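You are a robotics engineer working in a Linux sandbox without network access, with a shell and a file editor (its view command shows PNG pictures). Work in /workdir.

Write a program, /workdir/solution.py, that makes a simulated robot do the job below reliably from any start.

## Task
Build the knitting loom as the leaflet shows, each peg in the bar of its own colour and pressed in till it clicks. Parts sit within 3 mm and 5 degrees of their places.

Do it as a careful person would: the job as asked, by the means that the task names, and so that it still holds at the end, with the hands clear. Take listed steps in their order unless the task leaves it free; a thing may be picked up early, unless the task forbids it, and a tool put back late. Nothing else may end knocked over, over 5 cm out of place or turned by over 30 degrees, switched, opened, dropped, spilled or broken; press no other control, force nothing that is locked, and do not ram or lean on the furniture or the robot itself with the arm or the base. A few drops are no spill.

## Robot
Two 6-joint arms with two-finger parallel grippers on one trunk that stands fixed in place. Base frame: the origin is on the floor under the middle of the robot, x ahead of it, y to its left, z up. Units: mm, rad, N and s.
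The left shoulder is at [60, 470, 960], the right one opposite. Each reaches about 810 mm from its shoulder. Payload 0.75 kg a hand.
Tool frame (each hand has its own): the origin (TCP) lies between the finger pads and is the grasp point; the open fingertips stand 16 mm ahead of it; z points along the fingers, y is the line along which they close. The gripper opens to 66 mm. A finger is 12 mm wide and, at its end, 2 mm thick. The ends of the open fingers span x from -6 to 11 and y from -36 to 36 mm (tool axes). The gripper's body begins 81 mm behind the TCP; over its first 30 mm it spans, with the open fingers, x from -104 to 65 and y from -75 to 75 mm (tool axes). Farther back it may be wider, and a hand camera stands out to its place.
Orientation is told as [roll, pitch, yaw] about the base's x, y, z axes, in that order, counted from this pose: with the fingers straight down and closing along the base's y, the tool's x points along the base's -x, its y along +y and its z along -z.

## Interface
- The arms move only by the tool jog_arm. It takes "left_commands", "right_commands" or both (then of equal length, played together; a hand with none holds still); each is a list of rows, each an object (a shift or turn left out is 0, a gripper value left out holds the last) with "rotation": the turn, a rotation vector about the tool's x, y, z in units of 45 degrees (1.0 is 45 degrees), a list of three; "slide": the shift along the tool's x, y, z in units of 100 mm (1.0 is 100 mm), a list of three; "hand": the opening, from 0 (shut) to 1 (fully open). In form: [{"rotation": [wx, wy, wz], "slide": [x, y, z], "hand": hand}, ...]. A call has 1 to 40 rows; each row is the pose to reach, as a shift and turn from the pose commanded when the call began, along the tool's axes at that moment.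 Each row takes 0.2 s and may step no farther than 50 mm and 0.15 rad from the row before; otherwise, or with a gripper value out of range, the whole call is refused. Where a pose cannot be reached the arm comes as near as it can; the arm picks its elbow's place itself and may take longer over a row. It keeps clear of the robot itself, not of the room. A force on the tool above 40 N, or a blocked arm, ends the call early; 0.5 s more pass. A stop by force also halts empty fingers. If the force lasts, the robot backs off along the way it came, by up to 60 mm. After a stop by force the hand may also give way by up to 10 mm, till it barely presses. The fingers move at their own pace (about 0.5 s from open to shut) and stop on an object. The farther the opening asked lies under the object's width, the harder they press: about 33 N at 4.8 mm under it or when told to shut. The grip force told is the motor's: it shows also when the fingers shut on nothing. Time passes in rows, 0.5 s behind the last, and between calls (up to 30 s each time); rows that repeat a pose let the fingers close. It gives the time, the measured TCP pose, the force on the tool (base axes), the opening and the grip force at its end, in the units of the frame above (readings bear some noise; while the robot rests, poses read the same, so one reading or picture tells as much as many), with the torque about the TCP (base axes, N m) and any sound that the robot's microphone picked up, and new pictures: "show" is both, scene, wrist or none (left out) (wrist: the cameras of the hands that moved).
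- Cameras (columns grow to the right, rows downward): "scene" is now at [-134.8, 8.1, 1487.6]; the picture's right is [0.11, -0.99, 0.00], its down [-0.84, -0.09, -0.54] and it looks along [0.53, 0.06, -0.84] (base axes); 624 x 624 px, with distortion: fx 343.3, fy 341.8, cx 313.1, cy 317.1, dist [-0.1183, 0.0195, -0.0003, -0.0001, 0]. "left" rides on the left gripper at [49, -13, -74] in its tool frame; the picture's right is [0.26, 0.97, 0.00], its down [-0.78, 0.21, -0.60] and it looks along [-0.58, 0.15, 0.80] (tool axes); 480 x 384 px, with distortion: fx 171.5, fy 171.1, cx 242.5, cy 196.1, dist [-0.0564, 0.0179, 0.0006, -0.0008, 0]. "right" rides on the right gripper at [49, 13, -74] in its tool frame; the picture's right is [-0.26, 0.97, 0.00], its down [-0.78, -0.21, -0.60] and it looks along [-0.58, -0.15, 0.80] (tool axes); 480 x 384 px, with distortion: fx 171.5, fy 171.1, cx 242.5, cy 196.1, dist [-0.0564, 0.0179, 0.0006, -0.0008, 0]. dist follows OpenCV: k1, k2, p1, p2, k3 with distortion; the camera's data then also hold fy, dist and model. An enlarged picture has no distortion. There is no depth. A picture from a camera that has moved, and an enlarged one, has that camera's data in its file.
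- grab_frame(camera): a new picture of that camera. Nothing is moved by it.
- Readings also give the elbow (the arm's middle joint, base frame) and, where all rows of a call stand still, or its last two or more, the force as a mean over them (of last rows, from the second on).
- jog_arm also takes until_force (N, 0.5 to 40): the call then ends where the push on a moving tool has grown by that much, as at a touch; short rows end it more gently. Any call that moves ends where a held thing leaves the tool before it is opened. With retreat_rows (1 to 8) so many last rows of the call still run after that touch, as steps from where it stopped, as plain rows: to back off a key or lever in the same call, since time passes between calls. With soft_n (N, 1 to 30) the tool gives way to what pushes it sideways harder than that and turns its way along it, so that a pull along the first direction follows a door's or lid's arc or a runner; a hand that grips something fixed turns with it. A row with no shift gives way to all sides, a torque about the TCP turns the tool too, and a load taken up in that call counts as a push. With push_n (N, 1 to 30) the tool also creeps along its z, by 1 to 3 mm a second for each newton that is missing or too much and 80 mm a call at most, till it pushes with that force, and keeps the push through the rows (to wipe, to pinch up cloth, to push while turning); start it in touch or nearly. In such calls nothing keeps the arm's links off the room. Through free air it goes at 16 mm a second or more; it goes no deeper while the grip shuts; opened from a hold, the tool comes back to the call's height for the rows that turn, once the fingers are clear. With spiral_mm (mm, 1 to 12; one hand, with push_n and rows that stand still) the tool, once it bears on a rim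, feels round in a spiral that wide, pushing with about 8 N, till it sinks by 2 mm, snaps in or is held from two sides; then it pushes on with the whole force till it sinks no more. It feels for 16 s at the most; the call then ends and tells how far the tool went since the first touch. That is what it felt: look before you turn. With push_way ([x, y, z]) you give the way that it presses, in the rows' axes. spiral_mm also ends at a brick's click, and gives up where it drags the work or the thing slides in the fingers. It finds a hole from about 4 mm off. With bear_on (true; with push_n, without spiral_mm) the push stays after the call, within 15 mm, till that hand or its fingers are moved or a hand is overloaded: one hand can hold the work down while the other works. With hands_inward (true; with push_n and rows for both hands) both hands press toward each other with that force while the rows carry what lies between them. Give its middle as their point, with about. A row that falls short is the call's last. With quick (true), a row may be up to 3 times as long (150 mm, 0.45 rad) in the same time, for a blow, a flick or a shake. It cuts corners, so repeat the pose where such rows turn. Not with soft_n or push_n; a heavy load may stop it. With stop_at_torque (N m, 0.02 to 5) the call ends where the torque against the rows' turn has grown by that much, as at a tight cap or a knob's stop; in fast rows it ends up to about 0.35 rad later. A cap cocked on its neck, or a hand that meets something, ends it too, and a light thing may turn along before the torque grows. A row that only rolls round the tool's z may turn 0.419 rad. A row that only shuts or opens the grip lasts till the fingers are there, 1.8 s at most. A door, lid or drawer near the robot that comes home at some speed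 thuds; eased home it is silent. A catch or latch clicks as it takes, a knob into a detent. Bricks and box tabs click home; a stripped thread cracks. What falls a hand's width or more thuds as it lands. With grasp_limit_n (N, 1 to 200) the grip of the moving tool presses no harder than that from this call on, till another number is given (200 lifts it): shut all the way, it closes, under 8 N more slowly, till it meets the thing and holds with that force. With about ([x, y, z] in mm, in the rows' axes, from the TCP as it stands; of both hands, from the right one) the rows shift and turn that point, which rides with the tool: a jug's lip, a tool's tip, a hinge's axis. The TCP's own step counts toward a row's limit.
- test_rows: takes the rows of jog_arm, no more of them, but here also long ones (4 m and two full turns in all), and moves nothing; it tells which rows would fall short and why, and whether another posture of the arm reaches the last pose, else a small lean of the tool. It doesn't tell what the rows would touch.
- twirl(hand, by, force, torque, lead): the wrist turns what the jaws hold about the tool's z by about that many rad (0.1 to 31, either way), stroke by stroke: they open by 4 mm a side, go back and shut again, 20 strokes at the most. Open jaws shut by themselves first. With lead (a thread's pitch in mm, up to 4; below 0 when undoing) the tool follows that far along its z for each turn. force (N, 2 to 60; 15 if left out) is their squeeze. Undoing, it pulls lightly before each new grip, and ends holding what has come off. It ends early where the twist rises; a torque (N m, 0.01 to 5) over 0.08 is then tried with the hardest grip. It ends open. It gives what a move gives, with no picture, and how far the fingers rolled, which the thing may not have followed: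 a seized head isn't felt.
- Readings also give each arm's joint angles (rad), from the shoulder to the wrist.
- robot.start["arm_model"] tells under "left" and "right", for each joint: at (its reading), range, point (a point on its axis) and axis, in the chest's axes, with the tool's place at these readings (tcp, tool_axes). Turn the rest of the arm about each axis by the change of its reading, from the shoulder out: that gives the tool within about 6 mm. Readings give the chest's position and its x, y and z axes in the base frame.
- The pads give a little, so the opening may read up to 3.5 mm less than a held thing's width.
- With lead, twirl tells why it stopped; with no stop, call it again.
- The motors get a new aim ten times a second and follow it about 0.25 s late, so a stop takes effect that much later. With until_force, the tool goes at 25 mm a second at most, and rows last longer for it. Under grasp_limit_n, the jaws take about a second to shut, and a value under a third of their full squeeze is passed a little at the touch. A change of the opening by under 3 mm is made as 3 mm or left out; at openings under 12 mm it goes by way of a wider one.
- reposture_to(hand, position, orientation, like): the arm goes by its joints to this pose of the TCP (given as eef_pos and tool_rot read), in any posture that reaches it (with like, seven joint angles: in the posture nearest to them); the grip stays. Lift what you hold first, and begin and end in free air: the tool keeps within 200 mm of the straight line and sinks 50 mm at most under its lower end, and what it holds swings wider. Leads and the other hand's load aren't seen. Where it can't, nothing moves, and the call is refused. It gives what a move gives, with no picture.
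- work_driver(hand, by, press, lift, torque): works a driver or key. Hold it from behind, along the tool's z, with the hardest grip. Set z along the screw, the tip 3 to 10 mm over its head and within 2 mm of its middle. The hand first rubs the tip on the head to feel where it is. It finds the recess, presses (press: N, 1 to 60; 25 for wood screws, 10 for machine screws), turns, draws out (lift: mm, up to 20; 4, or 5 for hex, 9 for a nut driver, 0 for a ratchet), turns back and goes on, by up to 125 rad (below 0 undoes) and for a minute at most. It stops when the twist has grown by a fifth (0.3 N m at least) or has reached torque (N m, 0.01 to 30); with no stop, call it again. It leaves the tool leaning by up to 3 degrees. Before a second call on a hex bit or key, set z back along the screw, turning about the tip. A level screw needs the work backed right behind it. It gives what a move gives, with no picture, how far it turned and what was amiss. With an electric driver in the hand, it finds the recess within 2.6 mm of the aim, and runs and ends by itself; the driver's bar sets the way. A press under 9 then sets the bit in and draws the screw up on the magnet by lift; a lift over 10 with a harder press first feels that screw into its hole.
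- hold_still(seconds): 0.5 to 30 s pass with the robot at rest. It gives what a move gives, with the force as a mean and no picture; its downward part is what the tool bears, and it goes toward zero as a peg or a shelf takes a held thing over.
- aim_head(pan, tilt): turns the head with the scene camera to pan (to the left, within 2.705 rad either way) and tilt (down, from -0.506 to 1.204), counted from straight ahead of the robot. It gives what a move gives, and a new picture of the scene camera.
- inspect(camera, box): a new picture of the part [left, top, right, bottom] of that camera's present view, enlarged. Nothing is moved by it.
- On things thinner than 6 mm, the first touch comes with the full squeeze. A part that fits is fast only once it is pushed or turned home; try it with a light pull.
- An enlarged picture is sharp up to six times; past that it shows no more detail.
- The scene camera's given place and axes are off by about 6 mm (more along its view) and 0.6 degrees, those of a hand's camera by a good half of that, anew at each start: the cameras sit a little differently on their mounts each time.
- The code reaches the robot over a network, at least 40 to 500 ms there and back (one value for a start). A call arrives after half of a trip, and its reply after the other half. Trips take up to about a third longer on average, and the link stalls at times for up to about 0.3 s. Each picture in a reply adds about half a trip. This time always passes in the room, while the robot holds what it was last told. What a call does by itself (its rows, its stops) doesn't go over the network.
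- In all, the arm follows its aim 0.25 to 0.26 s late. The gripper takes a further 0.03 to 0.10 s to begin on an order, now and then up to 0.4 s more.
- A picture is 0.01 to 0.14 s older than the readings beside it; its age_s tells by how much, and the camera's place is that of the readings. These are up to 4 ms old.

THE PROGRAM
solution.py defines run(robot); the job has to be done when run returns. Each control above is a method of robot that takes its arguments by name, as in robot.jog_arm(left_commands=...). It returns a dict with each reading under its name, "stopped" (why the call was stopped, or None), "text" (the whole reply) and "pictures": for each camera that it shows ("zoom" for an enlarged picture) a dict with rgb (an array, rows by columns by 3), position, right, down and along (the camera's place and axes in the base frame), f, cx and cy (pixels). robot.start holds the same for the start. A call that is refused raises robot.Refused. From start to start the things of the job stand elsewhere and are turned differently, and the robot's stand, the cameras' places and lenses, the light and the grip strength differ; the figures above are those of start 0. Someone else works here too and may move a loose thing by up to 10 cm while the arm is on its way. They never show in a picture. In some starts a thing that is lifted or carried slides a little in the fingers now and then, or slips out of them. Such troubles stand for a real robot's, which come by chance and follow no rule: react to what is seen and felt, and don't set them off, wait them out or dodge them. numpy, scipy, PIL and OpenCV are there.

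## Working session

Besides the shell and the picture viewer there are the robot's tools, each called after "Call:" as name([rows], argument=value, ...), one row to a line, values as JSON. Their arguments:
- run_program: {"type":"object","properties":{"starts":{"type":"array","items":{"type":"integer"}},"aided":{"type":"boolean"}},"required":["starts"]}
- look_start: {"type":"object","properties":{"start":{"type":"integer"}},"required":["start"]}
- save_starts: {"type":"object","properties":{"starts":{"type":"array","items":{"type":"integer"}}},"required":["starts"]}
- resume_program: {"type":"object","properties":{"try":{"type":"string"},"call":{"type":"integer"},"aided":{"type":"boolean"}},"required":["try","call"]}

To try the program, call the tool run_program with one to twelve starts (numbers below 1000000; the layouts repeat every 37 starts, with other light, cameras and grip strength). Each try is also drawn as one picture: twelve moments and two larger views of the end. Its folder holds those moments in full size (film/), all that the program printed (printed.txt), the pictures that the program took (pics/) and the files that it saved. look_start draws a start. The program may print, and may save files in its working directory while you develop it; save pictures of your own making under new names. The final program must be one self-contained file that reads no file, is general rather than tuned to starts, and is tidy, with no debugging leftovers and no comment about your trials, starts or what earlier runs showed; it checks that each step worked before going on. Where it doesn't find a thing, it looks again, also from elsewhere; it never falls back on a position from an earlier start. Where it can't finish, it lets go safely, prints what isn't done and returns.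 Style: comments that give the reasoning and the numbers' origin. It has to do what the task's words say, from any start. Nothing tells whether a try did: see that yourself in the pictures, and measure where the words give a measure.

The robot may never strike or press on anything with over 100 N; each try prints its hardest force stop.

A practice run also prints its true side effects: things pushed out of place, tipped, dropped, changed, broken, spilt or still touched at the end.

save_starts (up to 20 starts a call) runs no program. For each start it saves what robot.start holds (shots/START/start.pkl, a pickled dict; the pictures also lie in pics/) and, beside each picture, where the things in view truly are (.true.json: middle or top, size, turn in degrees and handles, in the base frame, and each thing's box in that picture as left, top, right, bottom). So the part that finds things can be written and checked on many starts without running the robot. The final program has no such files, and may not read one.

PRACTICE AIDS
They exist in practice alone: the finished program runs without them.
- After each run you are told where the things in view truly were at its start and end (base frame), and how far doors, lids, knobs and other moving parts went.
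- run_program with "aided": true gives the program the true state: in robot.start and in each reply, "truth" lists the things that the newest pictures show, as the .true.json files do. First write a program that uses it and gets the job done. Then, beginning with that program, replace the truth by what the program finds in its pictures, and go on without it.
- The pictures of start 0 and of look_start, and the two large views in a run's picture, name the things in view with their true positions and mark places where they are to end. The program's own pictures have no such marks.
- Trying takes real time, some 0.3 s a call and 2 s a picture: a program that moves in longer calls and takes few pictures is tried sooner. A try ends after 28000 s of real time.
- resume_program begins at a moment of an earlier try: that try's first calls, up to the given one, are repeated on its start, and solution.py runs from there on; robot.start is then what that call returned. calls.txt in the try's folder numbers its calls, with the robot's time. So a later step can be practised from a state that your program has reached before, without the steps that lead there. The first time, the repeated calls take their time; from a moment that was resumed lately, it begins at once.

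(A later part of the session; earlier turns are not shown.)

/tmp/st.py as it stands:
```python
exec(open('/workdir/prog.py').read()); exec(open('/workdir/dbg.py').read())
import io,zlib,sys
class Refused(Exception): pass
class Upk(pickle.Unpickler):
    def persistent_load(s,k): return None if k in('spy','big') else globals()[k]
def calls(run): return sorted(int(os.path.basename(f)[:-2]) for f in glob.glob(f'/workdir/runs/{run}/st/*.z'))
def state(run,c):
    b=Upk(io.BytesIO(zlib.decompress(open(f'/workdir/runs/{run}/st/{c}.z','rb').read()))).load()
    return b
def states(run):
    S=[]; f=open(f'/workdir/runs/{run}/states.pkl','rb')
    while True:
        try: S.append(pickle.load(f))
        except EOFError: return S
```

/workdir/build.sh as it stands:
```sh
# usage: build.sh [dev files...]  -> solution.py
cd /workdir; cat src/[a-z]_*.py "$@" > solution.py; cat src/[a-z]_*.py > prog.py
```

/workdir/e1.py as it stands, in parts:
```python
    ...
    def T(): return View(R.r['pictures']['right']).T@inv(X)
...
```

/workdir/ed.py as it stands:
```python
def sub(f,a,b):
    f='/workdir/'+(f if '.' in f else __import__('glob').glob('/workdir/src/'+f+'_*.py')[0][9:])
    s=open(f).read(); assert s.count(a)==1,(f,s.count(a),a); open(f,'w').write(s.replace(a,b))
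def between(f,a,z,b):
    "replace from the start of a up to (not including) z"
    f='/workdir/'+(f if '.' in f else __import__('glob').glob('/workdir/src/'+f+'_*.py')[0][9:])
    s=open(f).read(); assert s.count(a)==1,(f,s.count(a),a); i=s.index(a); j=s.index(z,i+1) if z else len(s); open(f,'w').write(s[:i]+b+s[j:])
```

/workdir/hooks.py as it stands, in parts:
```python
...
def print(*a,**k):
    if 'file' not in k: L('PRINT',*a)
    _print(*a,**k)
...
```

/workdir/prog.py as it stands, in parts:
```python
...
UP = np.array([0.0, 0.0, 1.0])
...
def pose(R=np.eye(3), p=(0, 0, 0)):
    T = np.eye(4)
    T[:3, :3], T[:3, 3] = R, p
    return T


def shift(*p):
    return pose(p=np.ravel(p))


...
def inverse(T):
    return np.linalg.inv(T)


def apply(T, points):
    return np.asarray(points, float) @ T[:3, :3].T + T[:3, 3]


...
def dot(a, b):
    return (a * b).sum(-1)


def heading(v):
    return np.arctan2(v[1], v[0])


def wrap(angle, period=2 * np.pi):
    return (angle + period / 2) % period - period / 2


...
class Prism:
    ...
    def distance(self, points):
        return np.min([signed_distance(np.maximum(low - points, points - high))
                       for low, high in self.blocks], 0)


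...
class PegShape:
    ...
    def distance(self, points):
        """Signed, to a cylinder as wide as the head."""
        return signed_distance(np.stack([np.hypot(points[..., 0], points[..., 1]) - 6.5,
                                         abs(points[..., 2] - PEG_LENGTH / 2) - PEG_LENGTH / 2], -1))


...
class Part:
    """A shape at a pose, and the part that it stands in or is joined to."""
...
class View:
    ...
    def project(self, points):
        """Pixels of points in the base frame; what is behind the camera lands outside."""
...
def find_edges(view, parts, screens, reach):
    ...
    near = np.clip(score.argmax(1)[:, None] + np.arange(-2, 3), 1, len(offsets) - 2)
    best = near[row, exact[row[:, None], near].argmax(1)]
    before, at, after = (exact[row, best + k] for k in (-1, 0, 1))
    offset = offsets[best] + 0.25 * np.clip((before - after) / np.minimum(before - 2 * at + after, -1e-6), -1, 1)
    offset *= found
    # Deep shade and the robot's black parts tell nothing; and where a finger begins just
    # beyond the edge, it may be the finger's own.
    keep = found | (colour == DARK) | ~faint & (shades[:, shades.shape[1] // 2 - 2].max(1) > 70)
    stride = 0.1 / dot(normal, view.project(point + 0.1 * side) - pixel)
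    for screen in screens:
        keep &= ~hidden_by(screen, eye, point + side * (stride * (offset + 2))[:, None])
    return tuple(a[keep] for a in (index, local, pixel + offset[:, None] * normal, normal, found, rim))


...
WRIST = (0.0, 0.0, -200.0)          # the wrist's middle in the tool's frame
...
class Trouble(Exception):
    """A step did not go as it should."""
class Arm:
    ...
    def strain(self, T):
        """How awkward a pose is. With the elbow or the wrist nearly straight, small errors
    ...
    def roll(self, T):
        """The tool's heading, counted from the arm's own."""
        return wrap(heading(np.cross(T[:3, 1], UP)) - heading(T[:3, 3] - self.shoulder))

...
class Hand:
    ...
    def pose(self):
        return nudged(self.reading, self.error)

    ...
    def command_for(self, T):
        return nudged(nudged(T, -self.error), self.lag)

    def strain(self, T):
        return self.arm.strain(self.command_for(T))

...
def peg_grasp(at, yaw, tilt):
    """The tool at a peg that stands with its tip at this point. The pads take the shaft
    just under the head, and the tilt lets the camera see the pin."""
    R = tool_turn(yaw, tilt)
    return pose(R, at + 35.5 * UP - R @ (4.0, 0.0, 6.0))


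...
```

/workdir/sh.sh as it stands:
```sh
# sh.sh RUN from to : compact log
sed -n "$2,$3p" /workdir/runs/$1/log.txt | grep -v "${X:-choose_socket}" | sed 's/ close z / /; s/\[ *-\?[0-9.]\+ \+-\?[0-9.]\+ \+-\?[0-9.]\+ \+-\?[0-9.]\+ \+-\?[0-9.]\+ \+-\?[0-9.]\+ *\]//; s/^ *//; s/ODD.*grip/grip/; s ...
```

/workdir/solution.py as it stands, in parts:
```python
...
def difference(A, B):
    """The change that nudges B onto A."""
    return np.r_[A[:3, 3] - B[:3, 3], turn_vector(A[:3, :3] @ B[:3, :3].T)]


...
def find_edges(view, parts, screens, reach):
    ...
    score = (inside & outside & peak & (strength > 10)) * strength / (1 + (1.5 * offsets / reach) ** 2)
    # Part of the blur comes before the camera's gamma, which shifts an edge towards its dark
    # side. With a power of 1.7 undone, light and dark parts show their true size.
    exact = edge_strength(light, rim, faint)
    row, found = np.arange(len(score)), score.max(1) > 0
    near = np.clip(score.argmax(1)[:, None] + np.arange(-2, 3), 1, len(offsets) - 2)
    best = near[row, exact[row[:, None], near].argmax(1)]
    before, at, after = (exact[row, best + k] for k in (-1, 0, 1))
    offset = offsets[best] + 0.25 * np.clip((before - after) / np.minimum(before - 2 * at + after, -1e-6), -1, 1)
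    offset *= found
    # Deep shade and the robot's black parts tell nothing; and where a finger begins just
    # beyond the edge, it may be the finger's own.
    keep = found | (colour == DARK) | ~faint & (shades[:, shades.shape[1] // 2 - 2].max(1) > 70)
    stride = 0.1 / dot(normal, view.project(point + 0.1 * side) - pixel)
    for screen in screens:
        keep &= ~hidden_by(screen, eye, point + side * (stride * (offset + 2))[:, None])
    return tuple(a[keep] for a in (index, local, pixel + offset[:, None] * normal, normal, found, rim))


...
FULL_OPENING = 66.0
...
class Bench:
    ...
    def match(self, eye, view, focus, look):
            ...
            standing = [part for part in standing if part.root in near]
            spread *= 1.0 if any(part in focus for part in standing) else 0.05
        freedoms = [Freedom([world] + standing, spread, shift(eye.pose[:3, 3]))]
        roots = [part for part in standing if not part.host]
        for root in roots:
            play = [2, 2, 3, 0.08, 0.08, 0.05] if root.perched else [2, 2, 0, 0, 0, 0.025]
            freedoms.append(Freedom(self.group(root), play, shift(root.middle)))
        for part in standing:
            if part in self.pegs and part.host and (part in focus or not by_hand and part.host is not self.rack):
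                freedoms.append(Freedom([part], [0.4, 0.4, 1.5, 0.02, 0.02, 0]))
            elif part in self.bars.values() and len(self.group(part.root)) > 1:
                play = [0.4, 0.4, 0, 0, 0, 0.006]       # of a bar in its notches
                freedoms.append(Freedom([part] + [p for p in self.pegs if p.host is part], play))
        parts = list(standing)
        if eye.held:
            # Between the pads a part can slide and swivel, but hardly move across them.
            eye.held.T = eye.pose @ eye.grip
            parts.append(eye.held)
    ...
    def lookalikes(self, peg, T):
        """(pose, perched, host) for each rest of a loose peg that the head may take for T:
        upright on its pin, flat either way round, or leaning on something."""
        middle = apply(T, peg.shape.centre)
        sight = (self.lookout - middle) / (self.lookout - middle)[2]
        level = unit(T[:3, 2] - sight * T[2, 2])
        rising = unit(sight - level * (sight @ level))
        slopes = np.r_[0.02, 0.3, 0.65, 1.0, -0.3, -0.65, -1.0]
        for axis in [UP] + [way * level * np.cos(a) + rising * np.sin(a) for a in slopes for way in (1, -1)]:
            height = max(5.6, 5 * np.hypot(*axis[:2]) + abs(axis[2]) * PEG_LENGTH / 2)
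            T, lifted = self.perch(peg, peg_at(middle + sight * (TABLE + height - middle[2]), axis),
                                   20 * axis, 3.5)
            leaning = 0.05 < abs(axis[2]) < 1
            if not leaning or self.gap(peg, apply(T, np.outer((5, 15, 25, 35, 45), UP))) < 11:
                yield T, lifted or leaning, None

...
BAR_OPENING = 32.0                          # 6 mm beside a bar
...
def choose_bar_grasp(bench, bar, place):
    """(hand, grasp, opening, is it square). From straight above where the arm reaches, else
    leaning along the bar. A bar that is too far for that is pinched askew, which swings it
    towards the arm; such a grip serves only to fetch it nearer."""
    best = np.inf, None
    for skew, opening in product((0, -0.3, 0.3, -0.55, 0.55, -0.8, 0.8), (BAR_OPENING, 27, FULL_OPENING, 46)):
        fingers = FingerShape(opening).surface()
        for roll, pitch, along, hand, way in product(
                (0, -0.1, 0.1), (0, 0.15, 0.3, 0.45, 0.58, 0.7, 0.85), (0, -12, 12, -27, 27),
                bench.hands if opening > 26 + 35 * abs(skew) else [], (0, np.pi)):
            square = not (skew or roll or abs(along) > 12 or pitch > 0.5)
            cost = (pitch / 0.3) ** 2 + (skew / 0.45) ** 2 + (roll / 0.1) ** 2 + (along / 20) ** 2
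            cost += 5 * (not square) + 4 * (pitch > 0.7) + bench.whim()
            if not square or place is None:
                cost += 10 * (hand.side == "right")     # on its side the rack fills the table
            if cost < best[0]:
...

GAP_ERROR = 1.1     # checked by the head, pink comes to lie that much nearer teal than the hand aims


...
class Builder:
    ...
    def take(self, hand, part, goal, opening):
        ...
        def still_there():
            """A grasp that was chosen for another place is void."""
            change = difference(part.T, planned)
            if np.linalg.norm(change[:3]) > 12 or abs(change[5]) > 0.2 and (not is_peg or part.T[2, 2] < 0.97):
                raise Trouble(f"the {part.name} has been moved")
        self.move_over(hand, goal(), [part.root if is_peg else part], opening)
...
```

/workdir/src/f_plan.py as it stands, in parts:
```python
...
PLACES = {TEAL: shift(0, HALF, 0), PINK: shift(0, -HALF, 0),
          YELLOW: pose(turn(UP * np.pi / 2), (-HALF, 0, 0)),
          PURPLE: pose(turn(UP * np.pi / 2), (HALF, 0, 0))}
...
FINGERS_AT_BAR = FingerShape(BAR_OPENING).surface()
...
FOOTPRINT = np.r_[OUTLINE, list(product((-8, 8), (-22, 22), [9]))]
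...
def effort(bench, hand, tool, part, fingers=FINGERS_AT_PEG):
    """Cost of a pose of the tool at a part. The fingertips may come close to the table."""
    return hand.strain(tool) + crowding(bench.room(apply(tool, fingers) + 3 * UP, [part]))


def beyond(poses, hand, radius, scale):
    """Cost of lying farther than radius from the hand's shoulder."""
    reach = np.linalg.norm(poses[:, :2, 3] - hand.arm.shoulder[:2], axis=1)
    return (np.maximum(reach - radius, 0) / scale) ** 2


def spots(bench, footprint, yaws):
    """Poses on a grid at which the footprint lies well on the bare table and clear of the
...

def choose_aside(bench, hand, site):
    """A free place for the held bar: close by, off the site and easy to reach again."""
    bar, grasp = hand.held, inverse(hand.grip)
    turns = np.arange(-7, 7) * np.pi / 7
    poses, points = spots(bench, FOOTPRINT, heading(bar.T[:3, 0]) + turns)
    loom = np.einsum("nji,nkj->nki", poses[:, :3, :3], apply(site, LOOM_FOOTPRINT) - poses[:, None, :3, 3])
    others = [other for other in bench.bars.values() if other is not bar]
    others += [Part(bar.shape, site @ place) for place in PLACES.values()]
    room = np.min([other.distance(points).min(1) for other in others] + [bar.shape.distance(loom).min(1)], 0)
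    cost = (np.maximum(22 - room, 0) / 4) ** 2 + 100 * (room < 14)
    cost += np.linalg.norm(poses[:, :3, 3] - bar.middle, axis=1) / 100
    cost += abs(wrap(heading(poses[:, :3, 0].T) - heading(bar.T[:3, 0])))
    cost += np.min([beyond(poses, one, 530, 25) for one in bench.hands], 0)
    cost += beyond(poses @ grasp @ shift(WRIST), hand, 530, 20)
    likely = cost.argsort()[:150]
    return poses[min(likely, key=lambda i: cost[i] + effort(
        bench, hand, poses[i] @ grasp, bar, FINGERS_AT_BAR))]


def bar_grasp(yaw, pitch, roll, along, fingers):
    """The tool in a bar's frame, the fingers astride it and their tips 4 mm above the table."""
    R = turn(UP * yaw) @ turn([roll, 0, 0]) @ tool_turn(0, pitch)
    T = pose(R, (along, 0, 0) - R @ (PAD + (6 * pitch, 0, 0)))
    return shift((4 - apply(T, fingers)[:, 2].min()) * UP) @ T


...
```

```bash
cd /workdir; cat > /tmp/e.py <<'E'
from ed import *
between('f','def choose_aside','def bar_grasp','''def choose_aside(bench, hand, site):
    """A free place for the held bar: close by, off the other bars' places and easy to reach again."""
    bar, grasp = hand.held, inverse(hand.grip)
    poses, points = spots(bench, FOOTPRINT, heading(bar.T[:3, 0]) + np.arange(-7, 7) * np.pi / 7)
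    places = [site @ place for colour, place in PLACES.items() if colour != bar.colour]
    others = [other for other in bench.bars.values() if other is not bar]
    others += [Part(bar.shape, place) for place in places]
    room = np.min([other.distance(points).min(1) for other in others], 0)
    needed = np.vstack([apply(place, FOOTPRINT) for place in places]) - poses[:, None, :3, 3]
    in_the_way = bar.shape.distance(np.einsum("nji,nkj->nki", poses[:, :3, :3], needed)).min(1) < 14
    cost = (np.maximum(22 - room, 0) / 4) ** 2 + 100 * (in_the_way | (room < 6))
    cost += np.linalg.norm(poses[:, :3, 3] - bar.middle, axis=1) / 100
    cost += abs(wrap(heading(poses[:, :3, 0].T) - heading(bar.T[:3, 0])))
    cost += np.min([beyond(poses, one, 530, 25) for one in bench.hands], 0)
    best = np.inf, None
    for i in cost.argsort():
        tool = poses[i] @ grasp
        if cost[i] < best[0] and cost[i] + hand.strain(tool) < best[0]:
            best = min(best, (cost[i] + effort(bench, hand, tool, bar, FINGERS_AT_BAR), i))
    if best[1] is None:
        raise Trouble(f"no free place for the {bar.name}")
    return poses[best[1]]


''')
sub('c','''    stride = 0.1 / dot(normal, view.project(point + 0.1 * side) - pixel)''','''    stride = 0.1 / np.maximum(dot(normal, view.project(point + 0.1 * side) - pixel), 1e-3)''')
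E
cp /tmp/e.py e1.py; python3 e1.py; rm e1.py; sh build.sh dbg.py hooks.py; sed -n '/^def choose_aside/,/^def bar_grasp/p' src/f_plan.py | tail -8; time python3 /tmp/sim.py 6 14
```

```text
        if cost[i] < best[0] and cost[i] + hand.strain(tool) < best[0]:
            best = min(best, (cost[i] + effort(bench, hand, tool, bar, FINGERS_AT_BAR), i))
    if best[1] is None:
        raise Trouble(f"no free place for the {bar.name}")
    return poses[best[1]]


def bar_grasp(yaw, pitch, roll, along, fingers):
750 peg<2 2 rack<-1 0 bar<-1 0 fail 1 loop 0 strain>12 7 steps [562 175  13] time 5.6
start111 145 purp [690 139] gap 99: l* k0.80 p0.85 a9 o66 [99 99 99] >[508 172] [99 99 5] st0; l k0.00 p0.15 a-1 o32 [99 99 43]
start111 145 purp [696 67] gap 80: FAIL the purple bar is out of reach
start112 127 purp [635 -10] gap 80: r* k-0.80 p0.85 a-24 o66 [-0 1 99] >[496 136] [31 26 5] st4; l k0.00 p0.15 a-1 o32 [91 99 22]
start112 127 purp [660 75] gap 99: l* k0.80 p0.85 a24 o66 [99 99 99] >[508 172] [99 99 74] st0; l k0.00 p0.15 a-1 o32 [99 99 68]
start116 150 purp [685 105] gap 99: l* k0.80 p0.85 a-24 o66 [99 99 99] >[508 172] [99 99 5] st0; l k0.00 p0.00 a0 o32 [99 99 50]
start116 150 purp [677 123] gap 99: l* k0.80 p0.85 a3 o66 [99 99 99] >[508 172] [99 99 4] st0; l k0.00 p0.00 a0 o32 [99 99 50]
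start119 97 purp [690 94] gap 99: l* k0.55 p0.85 a-24 o66 [99 99 99] >[520 196] [99 99 6] st0; l k0.00 p0.15 a1 o32 [99 99 55]
start114 104 purp [681 135] gap 99: l* k0.80 p0.85 a9 o66 [99 99 99] >[520 196] [99 99 32] st0; l k0.00 p0.00 a0 o32 [99 99 99]
start116 63 pink [514 -14] gap 8: l k0.00 p0.45 a-10 o27 [1 5 48]
start116 128 purp [689 150] gap 99: l* k0.80 p0.85 a30 o66 [99 99 99] >[508 172] [99 99 16] st0; l k0.00 p0.00 a0 o32 [99 99 50]
real	2m50.077s
user	4m53.695s
sys	0m4.084s
```

```bash
cd /workdir; d=$(ls -d runs/039_*129); n=$(grep -n "falls short" $d/log.txt | head -1 | cut -d: -f1); W=170 sh sh.sh ${d#runs/} $((n-22)) $((n+40)); tail -3 $d/log.txt | cut -c1-200; sed -n 1,60p dbg.py | cut -c1-220
```

```text
v151 c422 r OK tealpegp 139:0.99 
miss 2.22 h25.5 a0.2 F[2. 2. 3.] w20.7 lag[-1.7 -3. -6.4] 
v152 c424 r OK tealpegp 140:0.96 
miss 0.58 h26.5 a0.1 F[2. 2. 4.] w20.7 lag[-1.6 -3.3 -6.5] 
v153 c426 r OK tealpegp 130:0.99 
miss 0.80 h-2.4 a0.4 F[-2. -2. 4.] w20.7 lag[-1.6 -3.3 -6.5] 
v154 c429 r OK tealpegp 99:0.98 grip [20.2 0.2 34.2] [-29. -0. -50.]
insert c429 t808 right teal bar
v155 c432 r wide w OK tealbarb 650:0.92 tealpegp 97:0.85 grip [20.4 -0. 34.1] [-28. 0. -50.]
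v156 c434 r OK tealbarb 641:0.97 tealpegp 97:0.94 grip [20.4 0.1 33.7] [-28. 0. -50.]
miss 0.65 h32.7 a0.1 F[1. 3. 3.] w8.7 lag[-2.5 -2.8 -7.2] 
v157 c436 r OK tealbarb 621:0.96 tealpegp 102:0.95 grip [20.2 0.1 34. ] [-28. 0. -50.]
miss 0.95 h19.2 a0.3 F[1. 3. 3.] w8.7 lag[-2.7 -3. -7.4] 
v158 c438 r OK tealbarb 618:0.97 tealpegp 102:0.95 grip [20.2 0.1 34. ] [-28. 0. -50.]
miss 0.63 h19.5 a0.2 F[1. 4. 4.] w8.7 lag[-3. -3.2 -7.7] 
v159 c440 r OK tealbarb 530:0.96 grip [19.8 -0. 34.3] [-28. 0. -50.]
miss 0.09 h10.5 a0.4 F[-2. -3. 7.] w8.7 lag[-3. -3.2 -7.7] 
TEXT 441 jog_arm heard: snap
press 16 snap F[ 1.4 3.6 18.8] (13.1s)
pick_peg c444 t839 (2, 2, 15.0, -45.0)
examine c444 t839 pink peg
locate (3.8s)
PRINT Looking again: the arm falls short.
survey c449 t853
v160 c451 h wide z OK tealbarb 1434:0.84 racka 676:0.90 pinkpegp 190:0.82 pinkpegp 105:0.86 
v161 c452 h OK tealbarb 1343:0.86 racka 295:0.91 pinkpegp 0:0.50 pinkpegp 0:0.50 
check_pegs 0.9/0.10 0.5/0.91 -0.2/0.86 -0.1/0.95 0.3/0.81 0.1/0.86 
pick_peg c452 t857 (2, 2, 15.0, -45.0)
examine c452 t857 pink peg
locate (3.7s)
PRINT Looking again: the arm falls short.
survey c456 t869
v162 c458 h wide z OK tealbarb 1435:0.86 racka 678:0.89 pinkpegp 187:0.85 pinkpegp 103:0.88 
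v163 c459 h OK tealbarb 1334:0.87 racka 295:0.91 pinkpegp 0:0.50 pinkpegp 0:0.50 
check_pegs 0.9/0.14 0.6/0.92 -0.2/0.91 -0.1/0.94 0.3/0.76 0.0/0.87 
pick_peg c459 t873 (2, 2, 15.0, -45.0)
examine c459 t873 pink peg
locate (3.8s)
PRINT Looking again: the arm falls short.
survey c463 t884
v164 c465 h wide z OK tealbarb 1428:0.85 racka 678:0.89 pinkpegp 186:0.78 pinkpegp 105:0.87 
v165 c466 h OK tealbarb 1344:0.87 racka 295:0.91 pinkpegp 0:0.50 pinkpegp 0:0.50 
check_pegs 0.8/0.15 0.6/0.92 -0.2/0.87 -0.1/0.95 0.3/0.82 0.0/0.88 
pick_peg c466 t889 (2, 2, 15.0, -45.0)
examine c466 t889 pink peg
locate (4.2s)
PRINT Looking again: the arm falls short.
survey c470 t900
v166 c472 h wide z OK tealbarb 1432:0.85 racka 678:0.89 pinkpegp 187:0.79 pinkpegp 107:0.90 
v167 c473 h OK tealbarb 1339:0.88 racka 295:0.92 pinkpegp 0:0.50 pinkpegp 0:0.50 
check_pegs 0.9/0.20 0.5/0.92 -0.2/0.88 -0.1/0.95 0.4/0.82 -0.0/0.92 
pick_peg c473 t904 (2, 2, 15.0, -45.0)
examine c473 t904 pink peg
locate (3.0s)
PRINT Looking again: the arm falls short.
survey c477 t915
v168 c479 h wide z OK tealbarb 1431:0.85 racka 678:0.89 pinkpegp 187:0.83 pinkpegp 106:0.87 
v169 c480 h OK tealbarb 1343:0.89 racka 295:0.92 pinkpegp 0:0.50 pinkpegp 0:0.50 
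check_pegs 1.1/0.45 0.5/0.93 -0.3/0.91 -0.1/0.95 0.4/0.79 0.0/0.87 
pick_peg c480 t920 (2, 2, 15.0, -45.0)
examine c480 t920 pink peg
locate (3.1s)
PRINT Looking again: the arm falls short.
give_up c498 t962
PRINT Not done: a pink peg, a pink peg
END calls 499 clock 966.2 real 1256
import json,glob,os,pickle,time
np.set_printoptions(suppress=True,precision=2,linewidth=170)
def overlay(view,parts,screens=(),sc=1.5,text=''):
    im=cv2.resize(np.clip(view.image,0,255).astype(np.uint8)[:,:,::-1],None,fx=sc,fy=sc,interpolation=cv2.INTER_CUBIC).copy()
    index,local,pixel,normal,found,_=find_edges(view,parts,screens,2)
    if len(index):
        T=np.array([p.T for p in parts])[index]; uv=view.project(np.einsum('nij,nj->ni',T[:,:3,:3],local)+T[:,:3,3]); r=dot(uv-pixel,normal)
        for p,e,f in zip(uv,r,found):
            x,y=np.round((p+.5)*sc-.5).astype(int); im[y:y+1+(sc>1.2),x:x+1+(sc>1.2)]=(255,0,0) if f and abs(e)<1 else (0,0,255)
    cv2.putText(im,text,(3,14),0,.45,(0,0,0),3); cv2.putText(im,text,(3,14),0,.45,(255,255,255),1)
    return im
def loadpic(f):
    d=json.load(open(f[:-4]+'.json')); d['rgb']=cv2.imread(f)[:,:,::-1].copy(); return d
def L(*a): print(*a,file=open('log.txt','a'))
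S6=np.repeat([1,180/np.pi],3)
class Spy:
    def __init__(s,robot): s._r=robot; s.start=robot.start; s.Refused=robot.Refused; s.n=0; s.seen=set(); s.clock=0; s.truth=None
    def __getattr__(s,name):
        def call(**k):
            s.n+=1; r=getattr(s._r,name)(**k); s.clock=r.get('clock',s.clock); s.truth=r.get('truth',s.truth)
            for l in r['text'].split('\n'):
                if l and not l.startswith(('left','right','chest','clock','head pan','stops so','taken')) and 'it has an f' not in l:
                    key=(name,l[:14])
                    if name in('inspect','grab_frame','aim_head') and key in s.seen: continue
                    s.seen.add(key); L('   TEXT',s.n,name,l[:230])
            new=set(r)-s.seen; s.seen|=new
            new=[k for k in new if not k.startswith(('left','right','taken')) and 'it has an f' not in k]
            if new and s.n>1: L('   KEYS',{k:str(r[k])[:80] for k in new})
            return r
        return call
```

```bash
cd /workdir; d=$(ls -d runs/039_*129); sed -n '444,450p' $d/calls.txt | cut -c1-300; cat > /tmp/b2.py <<'E'
exec(open('/tmp/st.py').read())
run=[os.path.basename(d) for d in glob.glob('/workdir/runs/039_*129')][0]
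print(calls(run)[-12:])
b=state(run,444); B=b.bench
for p in B.pegs:
    if not p.host: 
        print(p.name,p.middle,p.T[:3,2])
        for h in B.hands:
            for tilt in(.2,.4,.6):
                g=peg_grasp(p.middle, heading(p.middle - h.arm.shoulder), tilt); c=h.command_for(g)
                print(h.side,tilt,round(h.strain(g),1),np.linalg.norm(apply(c,WRIST)-h.arm.shoulder).round(),np.linalg.norm(apply(shift(90*UP)@c,WRIST)-h.arm.shoulder).round())
for h in B.hands: print(h.side,h.pose[:3,3],h.error,h.angles,h.arm.roll(h.command))
E
python3 /tmp/b2.py; cat replay.py | head -40
```

```text
444 838.6 s jog_arm
445 843.6 s jog_arm
446 847.5 s jog_arm
447 847.8 s grab_frame
448 851.5 s jog_arm
449 853.1 s jog_arm
450 857.2 s jog_arm
[333, 355, 384, 413, 444, 452, 459, 466, 473, 480, 487, 494]
pink peg [644.94  -4.41 756.22] [ 0.33 -0.92 -0.19]
left 0.2 inf 717.0 727.0
left 0.4 inf 677.0 686.0
left 0.6 inf 640.0 647.0
right 0.2 inf 700.0 709.0
right 0.4 inf 660.0 668.0
right 0.6 inf 624.0 629.0
pink peg [656.88  -4.44 745.6 ] [ 0.17 -0.98  0.01]
left 0.2 inf 726.0 734.0
left 0.4 inf 686.0 693.0
left 0.6 inf 650.0 655.0
right 0.2 inf 709.0 716.0
right 0.4 inf 669.0 676.0
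right 0.6 inf 634.0 637.0
left [ 229.45  329.88 1126.42] [ 5.75  5.58 -3.08  0.02 -0.02  0.04] [ 0.7  -0.42  1.75  0.04  1.83  0.66] 0.68102908902156
right [363.31 116.27 821.6 ] [ 1.21  2.27  0.4   0.01  0.06 -0.05] [ 1.08  0.93  0.98  0.04  0.72 -0.19] 0.1430471883184743
import sys,pickle,glob
exec(open('/workdir/prog.py').read()); exec(open('/workdir/dbg.py').read())
SH={c:bar_shape(c) for c in NAMES}; RK=rack_shape(); PG=PegShape()
def load(run):
    d=glob.glob('/workdir/runs/'+run+'*')[0] if not run.startswith('/') else run; S=[]; f=open(d+'/states.pkl','rb')
    while True:
        try: S.append(pickle.load(f))
        except EOFError: break
    calls=[int(l.split()[0]) for l in open(d+'/calls.txt') if l.split()[0].isdigit() and l.split()[3] in('grab_frame','inspect','aim_head')]
    pics=[p for p in sorted(glob.glob(d+'/pics/*.png'),key=lambda p:int(os.path.basename(p).split('_')[0])) if '/000_' not in p]
    m=dict(zip(calls[-len(pics):],pics))
    for s in S: s['pic']=m.get(s['call'])
    return S
def after(s):
    v=View(loadpic(s['pic']),s['gain']); v.T=s['T']; parts=[]
    for n,c,T,fo,held in s['parts']:
        p=Part(PG if 'peg' in n else SH[c] if 'bar' in n else RK,T); p.colour=c; p.focus,p.isheld=fo,held; parts.append(p)
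    return v,parts,[Part(FingerShape(s['opening']),s['pose'])] if s['opening'] else []
PAL=np.array([(128,128,128),(160,160,0),(200,120,255),(0,230,230),(200,0,130),(60,110,170),(0,0,0),(255,255,255)],np.uint8)
def lab(v,sc=1.5): return cv2.resize(PAL[v.labels],None,fx=sc,fy=sc,interpolation=cv2.INTER_NEAREST)
def before(s):
    q=s['pre']; b=Bench(); P=[]
    for n,c,T,h in q['parts']:
        p=Part(PG if 'peg' in n else SH[c] if 'bar' in n else RK,T); p.colour=c; P.append(p)
        if 'peg' in n: b.pegs.append(p)
        elif 'bar' in n: b.bars[c]=p
        else: b.rack=p
    for p,(n,c,T,h) in zip(P,q['parts']): p.host=P[h] if h>=0 else None
    for side,h in zip(('left','right'),q['held']):
        hand=Hand.__new__(Hand); hand.side=side; hand.held=P[h] if h>=0 else None; b.hands.append(hand)
    eye=b.hands[q['side']=='right'] if q['side'] else Head(None)
    eye.__dict__.update({k:(x.copy() if hasattr(x,'copy') else x) for k,x in q['eye'].items()})
    v=View(loadpic(s['pic']),s['gain']); v.T=q['T']
    return b,eye,v,[P[i] for i in q['focus']],q['look']
```

```bash
cd /workdir; d=$(ls -d runs/039_*117); for n in $(grep -n "falls short\|cannot make out the rack" $d/log.txt | cut -d: -f1); do W=150 sh sh.sh ${d#runs/} $((n-7)) $((n)); echo; done
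```

```text
v199 c557 l OK pinkpegp 181:0.97 
miss 1.11 h28.2 a2.2 F[ 7. -6. 2.] w27.5 lag[-0.3 1.5 -0.8] 
v200 c559 l OK pinkpegp 183:0.93 
miss 1.13 h0.5 a2.3 F[-15. 14. 7.] w27.7 lag[-0.3 1.5 -0.8] 
v201 c562 l OK pinkpegp 111:0.71 grip [26.3 -0.2 30. ] [-46. 1. -34.]
insert c562 t968 left rack
PRINT Looking again: the arm falls short.

v203 c567 h OK tealbarb 1297:0.85 racka 40:0.50 
check_pegs -0.1/0.83 0.4/0.87 -0.2/0.82 -0.2/0.70 -0.2/0.84 0.5/0.85 0.8/0.89 
insert c567 t977 left rack
locate (2.3s)
v204 c572 l wide w NO racka 406:0.03 pinkpegp 111:0.90 grip [26.3 -0.2 30. ] [-46. 1. -34.]
v205 c572 l FIRST w NO racka 368:0.08 pinkpegp 110:0.92 grip [26.3 -0.2 30. ] [-46. 1. -34.]
PRINT Looking again: cannot make out the rack.

v207 c576 h OK tealbarb 1301:0.85 racka 40:0.50 
check_pegs -0.1/0.82 0.3/0.89 -0.1/0.76 -0.1/0.70 -0.2/0.84 0.5/0.83 0.8/0.88 
insert c576 t996 left rack
locate (2.4s)
v208 c581 l wide w NO racka 592:0.08 pinkpegp 110:0.93 grip [26.3 -0.2 30. ] [-46. 1. -34.]
v209 c581 l FIRST w NO racka 599:0.35 pinkpegp 110:0.93 grip [26.3 -0.2 30. ] [-46. 1. -34.]
PRINT Looking again: cannot make out the rack.

miss 0.95 h18.8 a0.6 F[ 3. -2. 2.] w8.5 lag[ 4.9 -0.7 24.3] 
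v217 c598 l OK racka 392:0.66 pinkpegp 100:0.98 grip [27.3 -0.1 31.8] [-47. 0. -33.]
miss 0.96 h17.6 a0.2 F[ 3. -2. 2.] w8.5 lag[ 4.2 -0.7 24.8] 
v218 c600 l OK racka 379:0.64 pinkpegp 102:0.93 grip [27.3 -0.1 31.7] [-47. 0. -33.]
miss 0.37 h18.6 a0.2 F[ 2. -2. 3.] w8.5 lag[ 4.4 -0.5 25.2] 
v219 c602 l OK racka 250:0.77 grip [27.6 -0.3 31.6] [-47. 1. -33.]
miss 1.59 h4.2 a0.3 F[ 0. -0. 2.] w8.5 lag[ 4.4 -0.5 25.2] 
PRINT Looking again: the arm falls short.
```

```bash
cd /workdir; cat src/b_shapes.py; awk 'length>108{print FILENAME":"FNR": "length}' src/*.py
```

```text
# ---------------------------------------------------------------- shapes
# Sizes were measured in enlarged hand-camera pictures. Each shape tells which lines of
# sight it blocks, and lists points of its outline as seen from an eye: rows of
# [point, tangent, outward direction, is the rim of a hole].

TEAL, PINK, YELLOW, PURPLE, WOOD, DARK, UNKNOWN = range(1, 8)
NAMES = {TEAL: "teal", PINK: "pink", YELLOW: "yellow", PURPLE: "purple"}
BAR_LENGTH, BAR_WIDTH, BAR_HEIGHT = 132.0, 20.0, 18.0
HOLES = (-45.0, -15.0, 15.0, 45.0)  # along a bar; the outer two lie in the notches
SPAN = 90.0                         # between the notches, and so between parallel bars
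RACK_LENGTH, RACK_WIDTH, RACK_HEIGHT = 214.0, 68.0, 20.0
PIN, PEG_LENGTH = 14.0, 47.4        # a peg's origin is the tip of its pin
SLOTS = [shift(36.0 * (i - 2.5), y, RACK_HEIGHT - PIN) for y in (19.0, -19.0) for i in range(6)]
SOCKETS = [shift(x, 0, BAR_HEIGHT - PIN) for x in HOLES]    # a peg's pose, home in a bar
LYING = pose(turn([0, 1.55, 0]), (-PEG_LENGTH / 2, 0, 5.6))     # and on collar and head, along x
PAD = np.array([3.0, 0.0, 9.0])     # the middle of the fingertips' pads, in the tool's frame


def passes_through(normals, limits, eye, points):
    """Which lines from the eye to the points cross the solid normals @ p <= limits."""
    rate, room = (points - eye) @ normals.T, limits - normals @ eye
    at = room / np.where(abs(rate) < 1e-9, 1e-9, rate)
    enter = np.where(rate <= -1e-9, at, 0).max(1)
    leave = np.where(rate > -1e-9, at, 1).min(1)
    return np.maximum(enter, 0) < np.minimum(leave, 1)


def signed_distance(beyond):
    """From how far a point lies beyond a solid's faces in each direction; below 0 inside."""
    return np.linalg.norm(np.maximum(beyond, 0), axis=-1) + np.minimum(beyond.max(-1), 0)


class Prism:
    """A side profile (x, z), drawn out across y, with holes from above."""

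    def __init__(self, colour, profile, width, blocks, holes=(), spacing=1.5):
        self.colour, half = colour, width / 2
        self.blocks = [(np.array([x0, -half, z0]), np.array([x1, half, z1]))
                       for x0, x1, z0, z1 in blocks]
        corners = np.array([(x, 0, z) for x, z in profile], float)
        following = np.roll(corners, -1, 0)
        self.centre = (corners.min(0) + corners.max(0)) / 2
        self.radius = np.hypot(np.linalg.norm(corners - self.centre, axis=1).max(), half)
        across = np.array([0.0, 1.0, 0.0])
        normals = np.cross(across, unit(following - corners))
        normals *= np.sign(np.cross(following, corners)[:, 1].sum())    # point them outward
        creases = []                # start, end and the normals of the two faces
        for i, (a, b) in enumerate(zip(corners, following)):
            creases += [(a + s * half * across, b + s * half * across, normals[i], s * across)
                        for s in (-1, 1)]
            if dot(normals[i - 1], b - a) < 0:
                creases.append((a - half * across, a + half * across, normals[i - 1], normals[i]))
        rows = []
        for a, b, first, second in creases:
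            count = int(max(1, np.linalg.norm(b - a) // spacing))
            rows += [np.r_[a + (b - a) * (j + 0.5) / count, unit(b - a), first, second]
                     for j in range(count)]
        self.creases = np.array(rows)
        ring = [np.array([np.cos(a), np.sin(a), 0]) for a in np.arange(20) * np.pi / 10]
        self.rims = np.array([np.r_[hole + 4.15 * u, np.cross(UP, u), -u, 1]
                              for hole in holes for u in ring]).reshape(-1, 10)

    def blocks_sight(self, eye, points):
        faces = np.r_[np.eye(3), -np.eye(3)]
        return np.any([passes_through(faces, np.r_[high, -low] - 0.15, eye, points)
                       for low, high in self.blocks], 0)

    def outline(self, eye):
        point, tangent, first, second = np.split(self.creases, 4, 1)
        facing = np.array([dot(unit(eye - point), normal) for normal in (first, second)])
        # A face seen at under 4 degrees mirrors the table, and its far edge is lost.
        edge = (facing.min(0) <= 0) & (facing.max(0) > 0.07)
        return np.r_[np.c_[point, tangent, first + second, 0 * point[:, 0]][edge], self.rims]

    def distance(self, points):
        return np.min([signed_distance(np.maximum(low - points, points - high))
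                       for low, high in self.blocks], 0)


def bar_shape(colour):
    """Teal and pink lie with their notches up, yellow and purple with them down."""
    end, top, floor, half, chamfer = BAR_LENGTH / 2, BAR_HEIGHT, BAR_HEIGHT / 2, 10.5, 1.0
    profile = [(-end, 0), (end, 0), (end, top)]
    for x in (SPAN / 2, -SPAN / 2):
        profile += [(x + half + chamfer, top), (x + half, top - chamfer), (x + half, floor),
                    (x - half, floor), (x - half, top - chamfer), (x - half - chamfer, top)]
    profile.append((-end, top))
    inner, outer = SPAN / 2 - half - chamfer / 2, SPAN / 2 + half + chamfer / 2
    blocks = [(-end, end, 0, floor), (-end, -outer, 0, top), (-inner, inner, 0, top),
              (outer, end, 0, top)]
    holes = [np.array([x, 0, top]) for x in HOLES]
    if colour in (YELLOW, PURPLE):
        profile = [(x, top - z) for x, z in profile]
        blocks = [(x0, x1, top - z1, top - z0) for x0, x1, z0, z1 in blocks]
    else:
        holes[0][2] = holes[3][2] = floor
    return Prism(colour, profile, BAR_WIDTH, blocks, holes)


def rack_shape():
    end, top = RACK_LENGTH / 2, RACK_HEIGHT
    return Prism(WOOD, [(-end, 0), (end, 0), (end, top), (-end, top)], RACK_WIDTH,
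                 [(-end, end, 0, top)], [apply(slot, PIN * UP) for slot in SLOTS], 3.0)


class PegShape:
    """Pin, collar, shaft and head, as (height, radius) turned about z."""
    PROFILE = np.array([(0, 2.4), (1.6, 3.7), (PIN, 3.7), (PIN, 5.9), (16.6, 5.9), (17.5, 4.9),
                        (40, 4.9), (42.2, 6.5), (45, 6.5), (PEG_LENGTH, 4.1)])
    colour, centre, radius = UNKNOWN, UP * PEG_LENGTH / 2, PEG_LENGTH / 2 + 1

    def __init__(self):
        cones = np.c_[self.PROFILE[:-1], self.PROFILE[1:]]
        self.cones = cones[cones[:, 2] > cones[:, 0]]

    def blocks_sight(self, eye, points):
        z0, r0, z1, r1 = self.cones.T
        ray, slope = points - eye, (r1 - r0) / (z1 - z0)
        rise = np.where(abs(ray[:, 2:]) < 1e-9, 1e-9, ray[:, 2:])
        ends = (z0 + 0.02 - eye[2]) / rise, (z1 - 0.02 - eye[2]) / rise
        low, high = np.maximum(np.minimum(*ends), 0), np.minimum(np.maximum(*ends), 1)
        # Along a ray, distance from the axis squared less radius squared is a parabola.
        start, growth = r0 - 0.1 + slope * (eye[2] - z0), slope * rise
        a = dot(ray[:, :2], ray[:, :2])[:, None] - growth ** 2
        b = (ray[:, :2] @ eye[:2])[:, None] - start * growth
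        c = eye[:2] @ eye[:2] - start ** 2
        vertex = np.clip(-b / np.where(abs(a) < 1e-9, 1e-9, a), low, high)
        least = np.min([a * t * t + 2 * b * t + c for t in (low, high, vertex)], 0)
        return ((low < high) & (least < 0)).any(1)

    def outline(self, eye):
        angles = np.arange(36) * np.pi / 18
        out = np.c_[np.cos(angles), np.sin(angles), 0 * angles]
        steps = unit(np.diff(np.r_[[(0, 0)], self.PROFILE, [(PEG_LENGTH, 0)]], axis=0))
        normals = out * steps[:, :1, None] - UP * steps[:, 1:, None]
        point = out * self.PROFILE[:, 1:, None] + UP * self.PROFILE[:, :1, None]
        edge = (dot(eye - point, normals[:-1]) > 0) != (dot(eye - point, normals[1:]) > 0)
        rows = [np.concatenate([point, np.broadcast_to(np.cross(UP, out), point.shape),
                                normals[:-1] + normals[1:]], 2)[edge]]
        for z0, r0, z1, r1 in self.cones:
            grazing = (r0 + (r1 - r0) / (z1 - z0) * (eye[2] - z0)) / max(np.hypot(*eye[:2]), 1e-6)
            if abs(grazing) < 1:
                count = int(np.ceil((z1 - z0) / 0.8))
                t = (np.arange(count)[:, None] + 0.5) / count
                for angle in heading(eye) + np.arccos(grazing) * np.array([-1, 1]):
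                    u = np.array([np.cos(angle), np.sin(angle), 0])
                    line = u * (r1 - r0) + UP * (z1 - z0)
                    rows.append(np.c_[u * r0 + UP * z0 + line * t, 0 * t + unit(line), 0 * t + u])
        rows = np.vstack(rows)
        return np.c_[rows, np.zeros(len(rows))]

    def distance(self, points):
        """Signed, to a cylinder as wide as the head."""
        return signed_distance(np.stack([np.hypot(points[..., 0], points[..., 1]) - 6.5,
                                         abs(points[..., 2] - PEG_LENGTH / 2) - PEG_LENGTH / 2], -1))


def peg_at(middle, axis):
    """A peg's pose from its middle and the way to its head; x points down, as in LYING."""
    across = unit(np.cross(UP + (1e-3, 0, 0), axis))
    return from_axes([np.cross(across, axis), across, axis], middle - axis * PEG_LENGTH / 2)


class FingerShape:
    """The two wedge-shaped fingers in the tool's frame, at a given opening."""
    colour, centre, radius = DARK, np.zeros(3), 150.0
    TIP, BACK, FRONT, THICK = 16.0, -1.8, 7.6, 3.4      # the tip's z, its x from-to, its y
    BACK_SLOPE, FRONT_SLOPE, INNER_SLOPE, OUTER_SLOPE = 0.37, 0.21, 0.11, 0.41

    def __init__(self, opening):
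        self.half = opening / 2

    def section(self, s):
        """x from-to and outer y of a finger, s behind its tip."""
        return (self.BACK - self.BACK_SLOPE * s, self.FRONT + self.FRONT_SLOPE * s,
                self.half + self.THICK + self.OUTER_SLOPE * s)

    def blocks_sight(self, eye, points):
        wedge = np.array([(0, 0, 1), (0, -1, 0), (-1, 0, self.BACK_SLOPE),
                          (1, 0, self.FRONT_SLOPE), (0, 1, self.OUTER_SLOPE)])
        back, front, outer = self.section(self.TIP)
        root = np.r_[np.eye(3), -np.eye(3)]     # the bulge where a finger is mounted
        solids = ((wedge, np.array([self.TIP, -self.half, -back, front, outer]) - 0.2),
                  (root, np.array([29, self.half + 31, -43, 35, -self.half - 3, 90])))
        return np.any([passes_through(faces * (1, s, 1), limits, eye, points)
                       for faces, limits in solids for s in (-1, 1)], 0)

    def surface(self):
        """Points on the fingers, the camera and the gripper's body, to test for room."""
        points = []
        for s in np.arange(0, 81, 4):
            back, front, outer = self.section(s)
            inner = self.half + self.INNER_SLOPE * s
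            points += [(x, sign * y, self.TIP - s) for x in np.linspace(back, front, 4)
                       for y in np.linspace(inner, outer, 4) for sign in (-1, 1)]
        points += [(x, y, -81) for x in np.linspace(-104, 65, 15) for y in np.linspace(-75, 75, 13)]
        points += [(-104, y, z) for y in np.linspace(-75, 75, 13) for z in (-93, -105, -117, -129)]
        return np.array(points + [(x, y, -70) for x in (40, 50, 60) for y in range(-30, 31, 10)])

    def outline(self, eye):
        (back, front, outer), (back2, front2, outer2) = self.section(0), self.section(20)
        inner, z = self.half, self.TIP
        lines = np.array([
            [(back, inner, z), (front, inner, z), (0, -1, 1)],
            [(back, inner, z), (back2, inner + 20 * self.INNER_SLOPE, z - 20), (0, -1, 0)],
            [(front, outer, z), (front2, outer2, z - 20), (1, 0, 1)]])
        return np.array([np.r_[a + (b - a) * t, unit(b - a), out, 0]
                         for a, b, out in np.r_[lines, lines * (1, -1, 1)]
                         for t in np.linspace(0.12, 0.88, 12)])


class Part:
    """A shape at a pose, and the part that it stands in or is joined to."""

    def __init__(self, shape, T, host=None):
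        self.shape, self.colour, self.T, self.host = shape, shape and shape.colour, T, host
        self.perched = False                    # has it fallen onto something else?
        self.tally = np.zeros((2, 2, 2))        # of the last fit; see support()

    @property
    def root(self):
        return self.host.root if self.host else self

    @property
    def middle(self):
        return apply(self.T, self.shape.centre)

    @property
    def name(self):
        kind = "peg" if isinstance(self.shape, PegShape) else "bar"
        return f"{NAMES[self.colour]} {kind}" if self.colour in NAMES else "rack"

    def distance(self, points):
        return self.shape.distance(apply(inverse(self.T), points))


src/c_vision.py:145: 113
src/e_bench.py:85: 113
src/e_bench.py:177: 109
src/f_plan.py:118: 110
src/g_build.py:124: 111
```

```bash
cd /workdir; cat > e1.py <<'E'
from ed import *
sub('c','''    offset = offsets[best] + 0.25 * np.clip((before - after) / np.minimum(before - 2 * at + after, -1e-6), -1, 1)
    offset *= found
''','''    bend = np.minimum(before - 2 * at + after, -1e-6)
    offset = found * (offsets[best] + 0.25 * np.clip((before - after) / bend, -1, 1))
''')
sub('e','''            if part in self.pegs and part.host and (part in focus or not by_hand and part.host is not self.rack):
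''','''            wanted = part in focus or not by_hand and part.host is not self.rack
            if part in self.pegs and part.host and wanted:
''')
sub('e','''        slopes = np.r_[0.02, 0.3, 0.65, 1.0, -0.3, -0.65, -1.0]
        for axis in [UP] + [way * level * np.cos(a) + rising * np.sin(a) for a in slopes for way in (1, -1)]:
''','''        slopes = product((0.02, 0.3, 0.65, 1.0, -0.3, -0.65, -1.0), (1, -1))
        for axis in [UP] + [way * level * np.cos(a) + rising * np.sin(a) for a, way in slopes]:
''')
sub('f','''    for skew, opening in product((0, -0.3, 0.3, -0.55, 0.55, -0.8, 0.8), (BAR_OPENING, 27, FULL_OPENING, 46)):
''','''    for skew, opening in product((0, -0.3, 0.3, -0.55, 0.55, -0.8, 0.8),
                                 (BAR_OPENING, 27, FULL_OPENING, 46)):
''')
sub('g','''            change = difference(part.T, planned)
            if np.linalg.norm(change[:3]) > 12 or abs(change[5]) > 0.2 and (not is_peg or part.T[2, 2] < 0.97):
''','''            change, upright = difference(part.T, planned), is_peg and part.T[2, 2] > 0.97
            if np.linalg.norm(change[:3]) > 12 or abs(change[5]) > 0.2 and not upright:
''')
sub('g','''GAP_ERROR = 1.1     # checked by the head, pink comes to lie that much nearer teal than the hand aims
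''','''GAP_ERROR = 1.1     # the gap from teal to pink comes out that much smaller than the hand's camera sees it
''')
E
python3 e1.py; rm e1.py; sh build.sh dbg.py hooks.py; python3 -c "import ast;ast.parse(open('/workdir/solution.py').read())"; cp -r src /tmp/src_040
```

```text
(no output)
```

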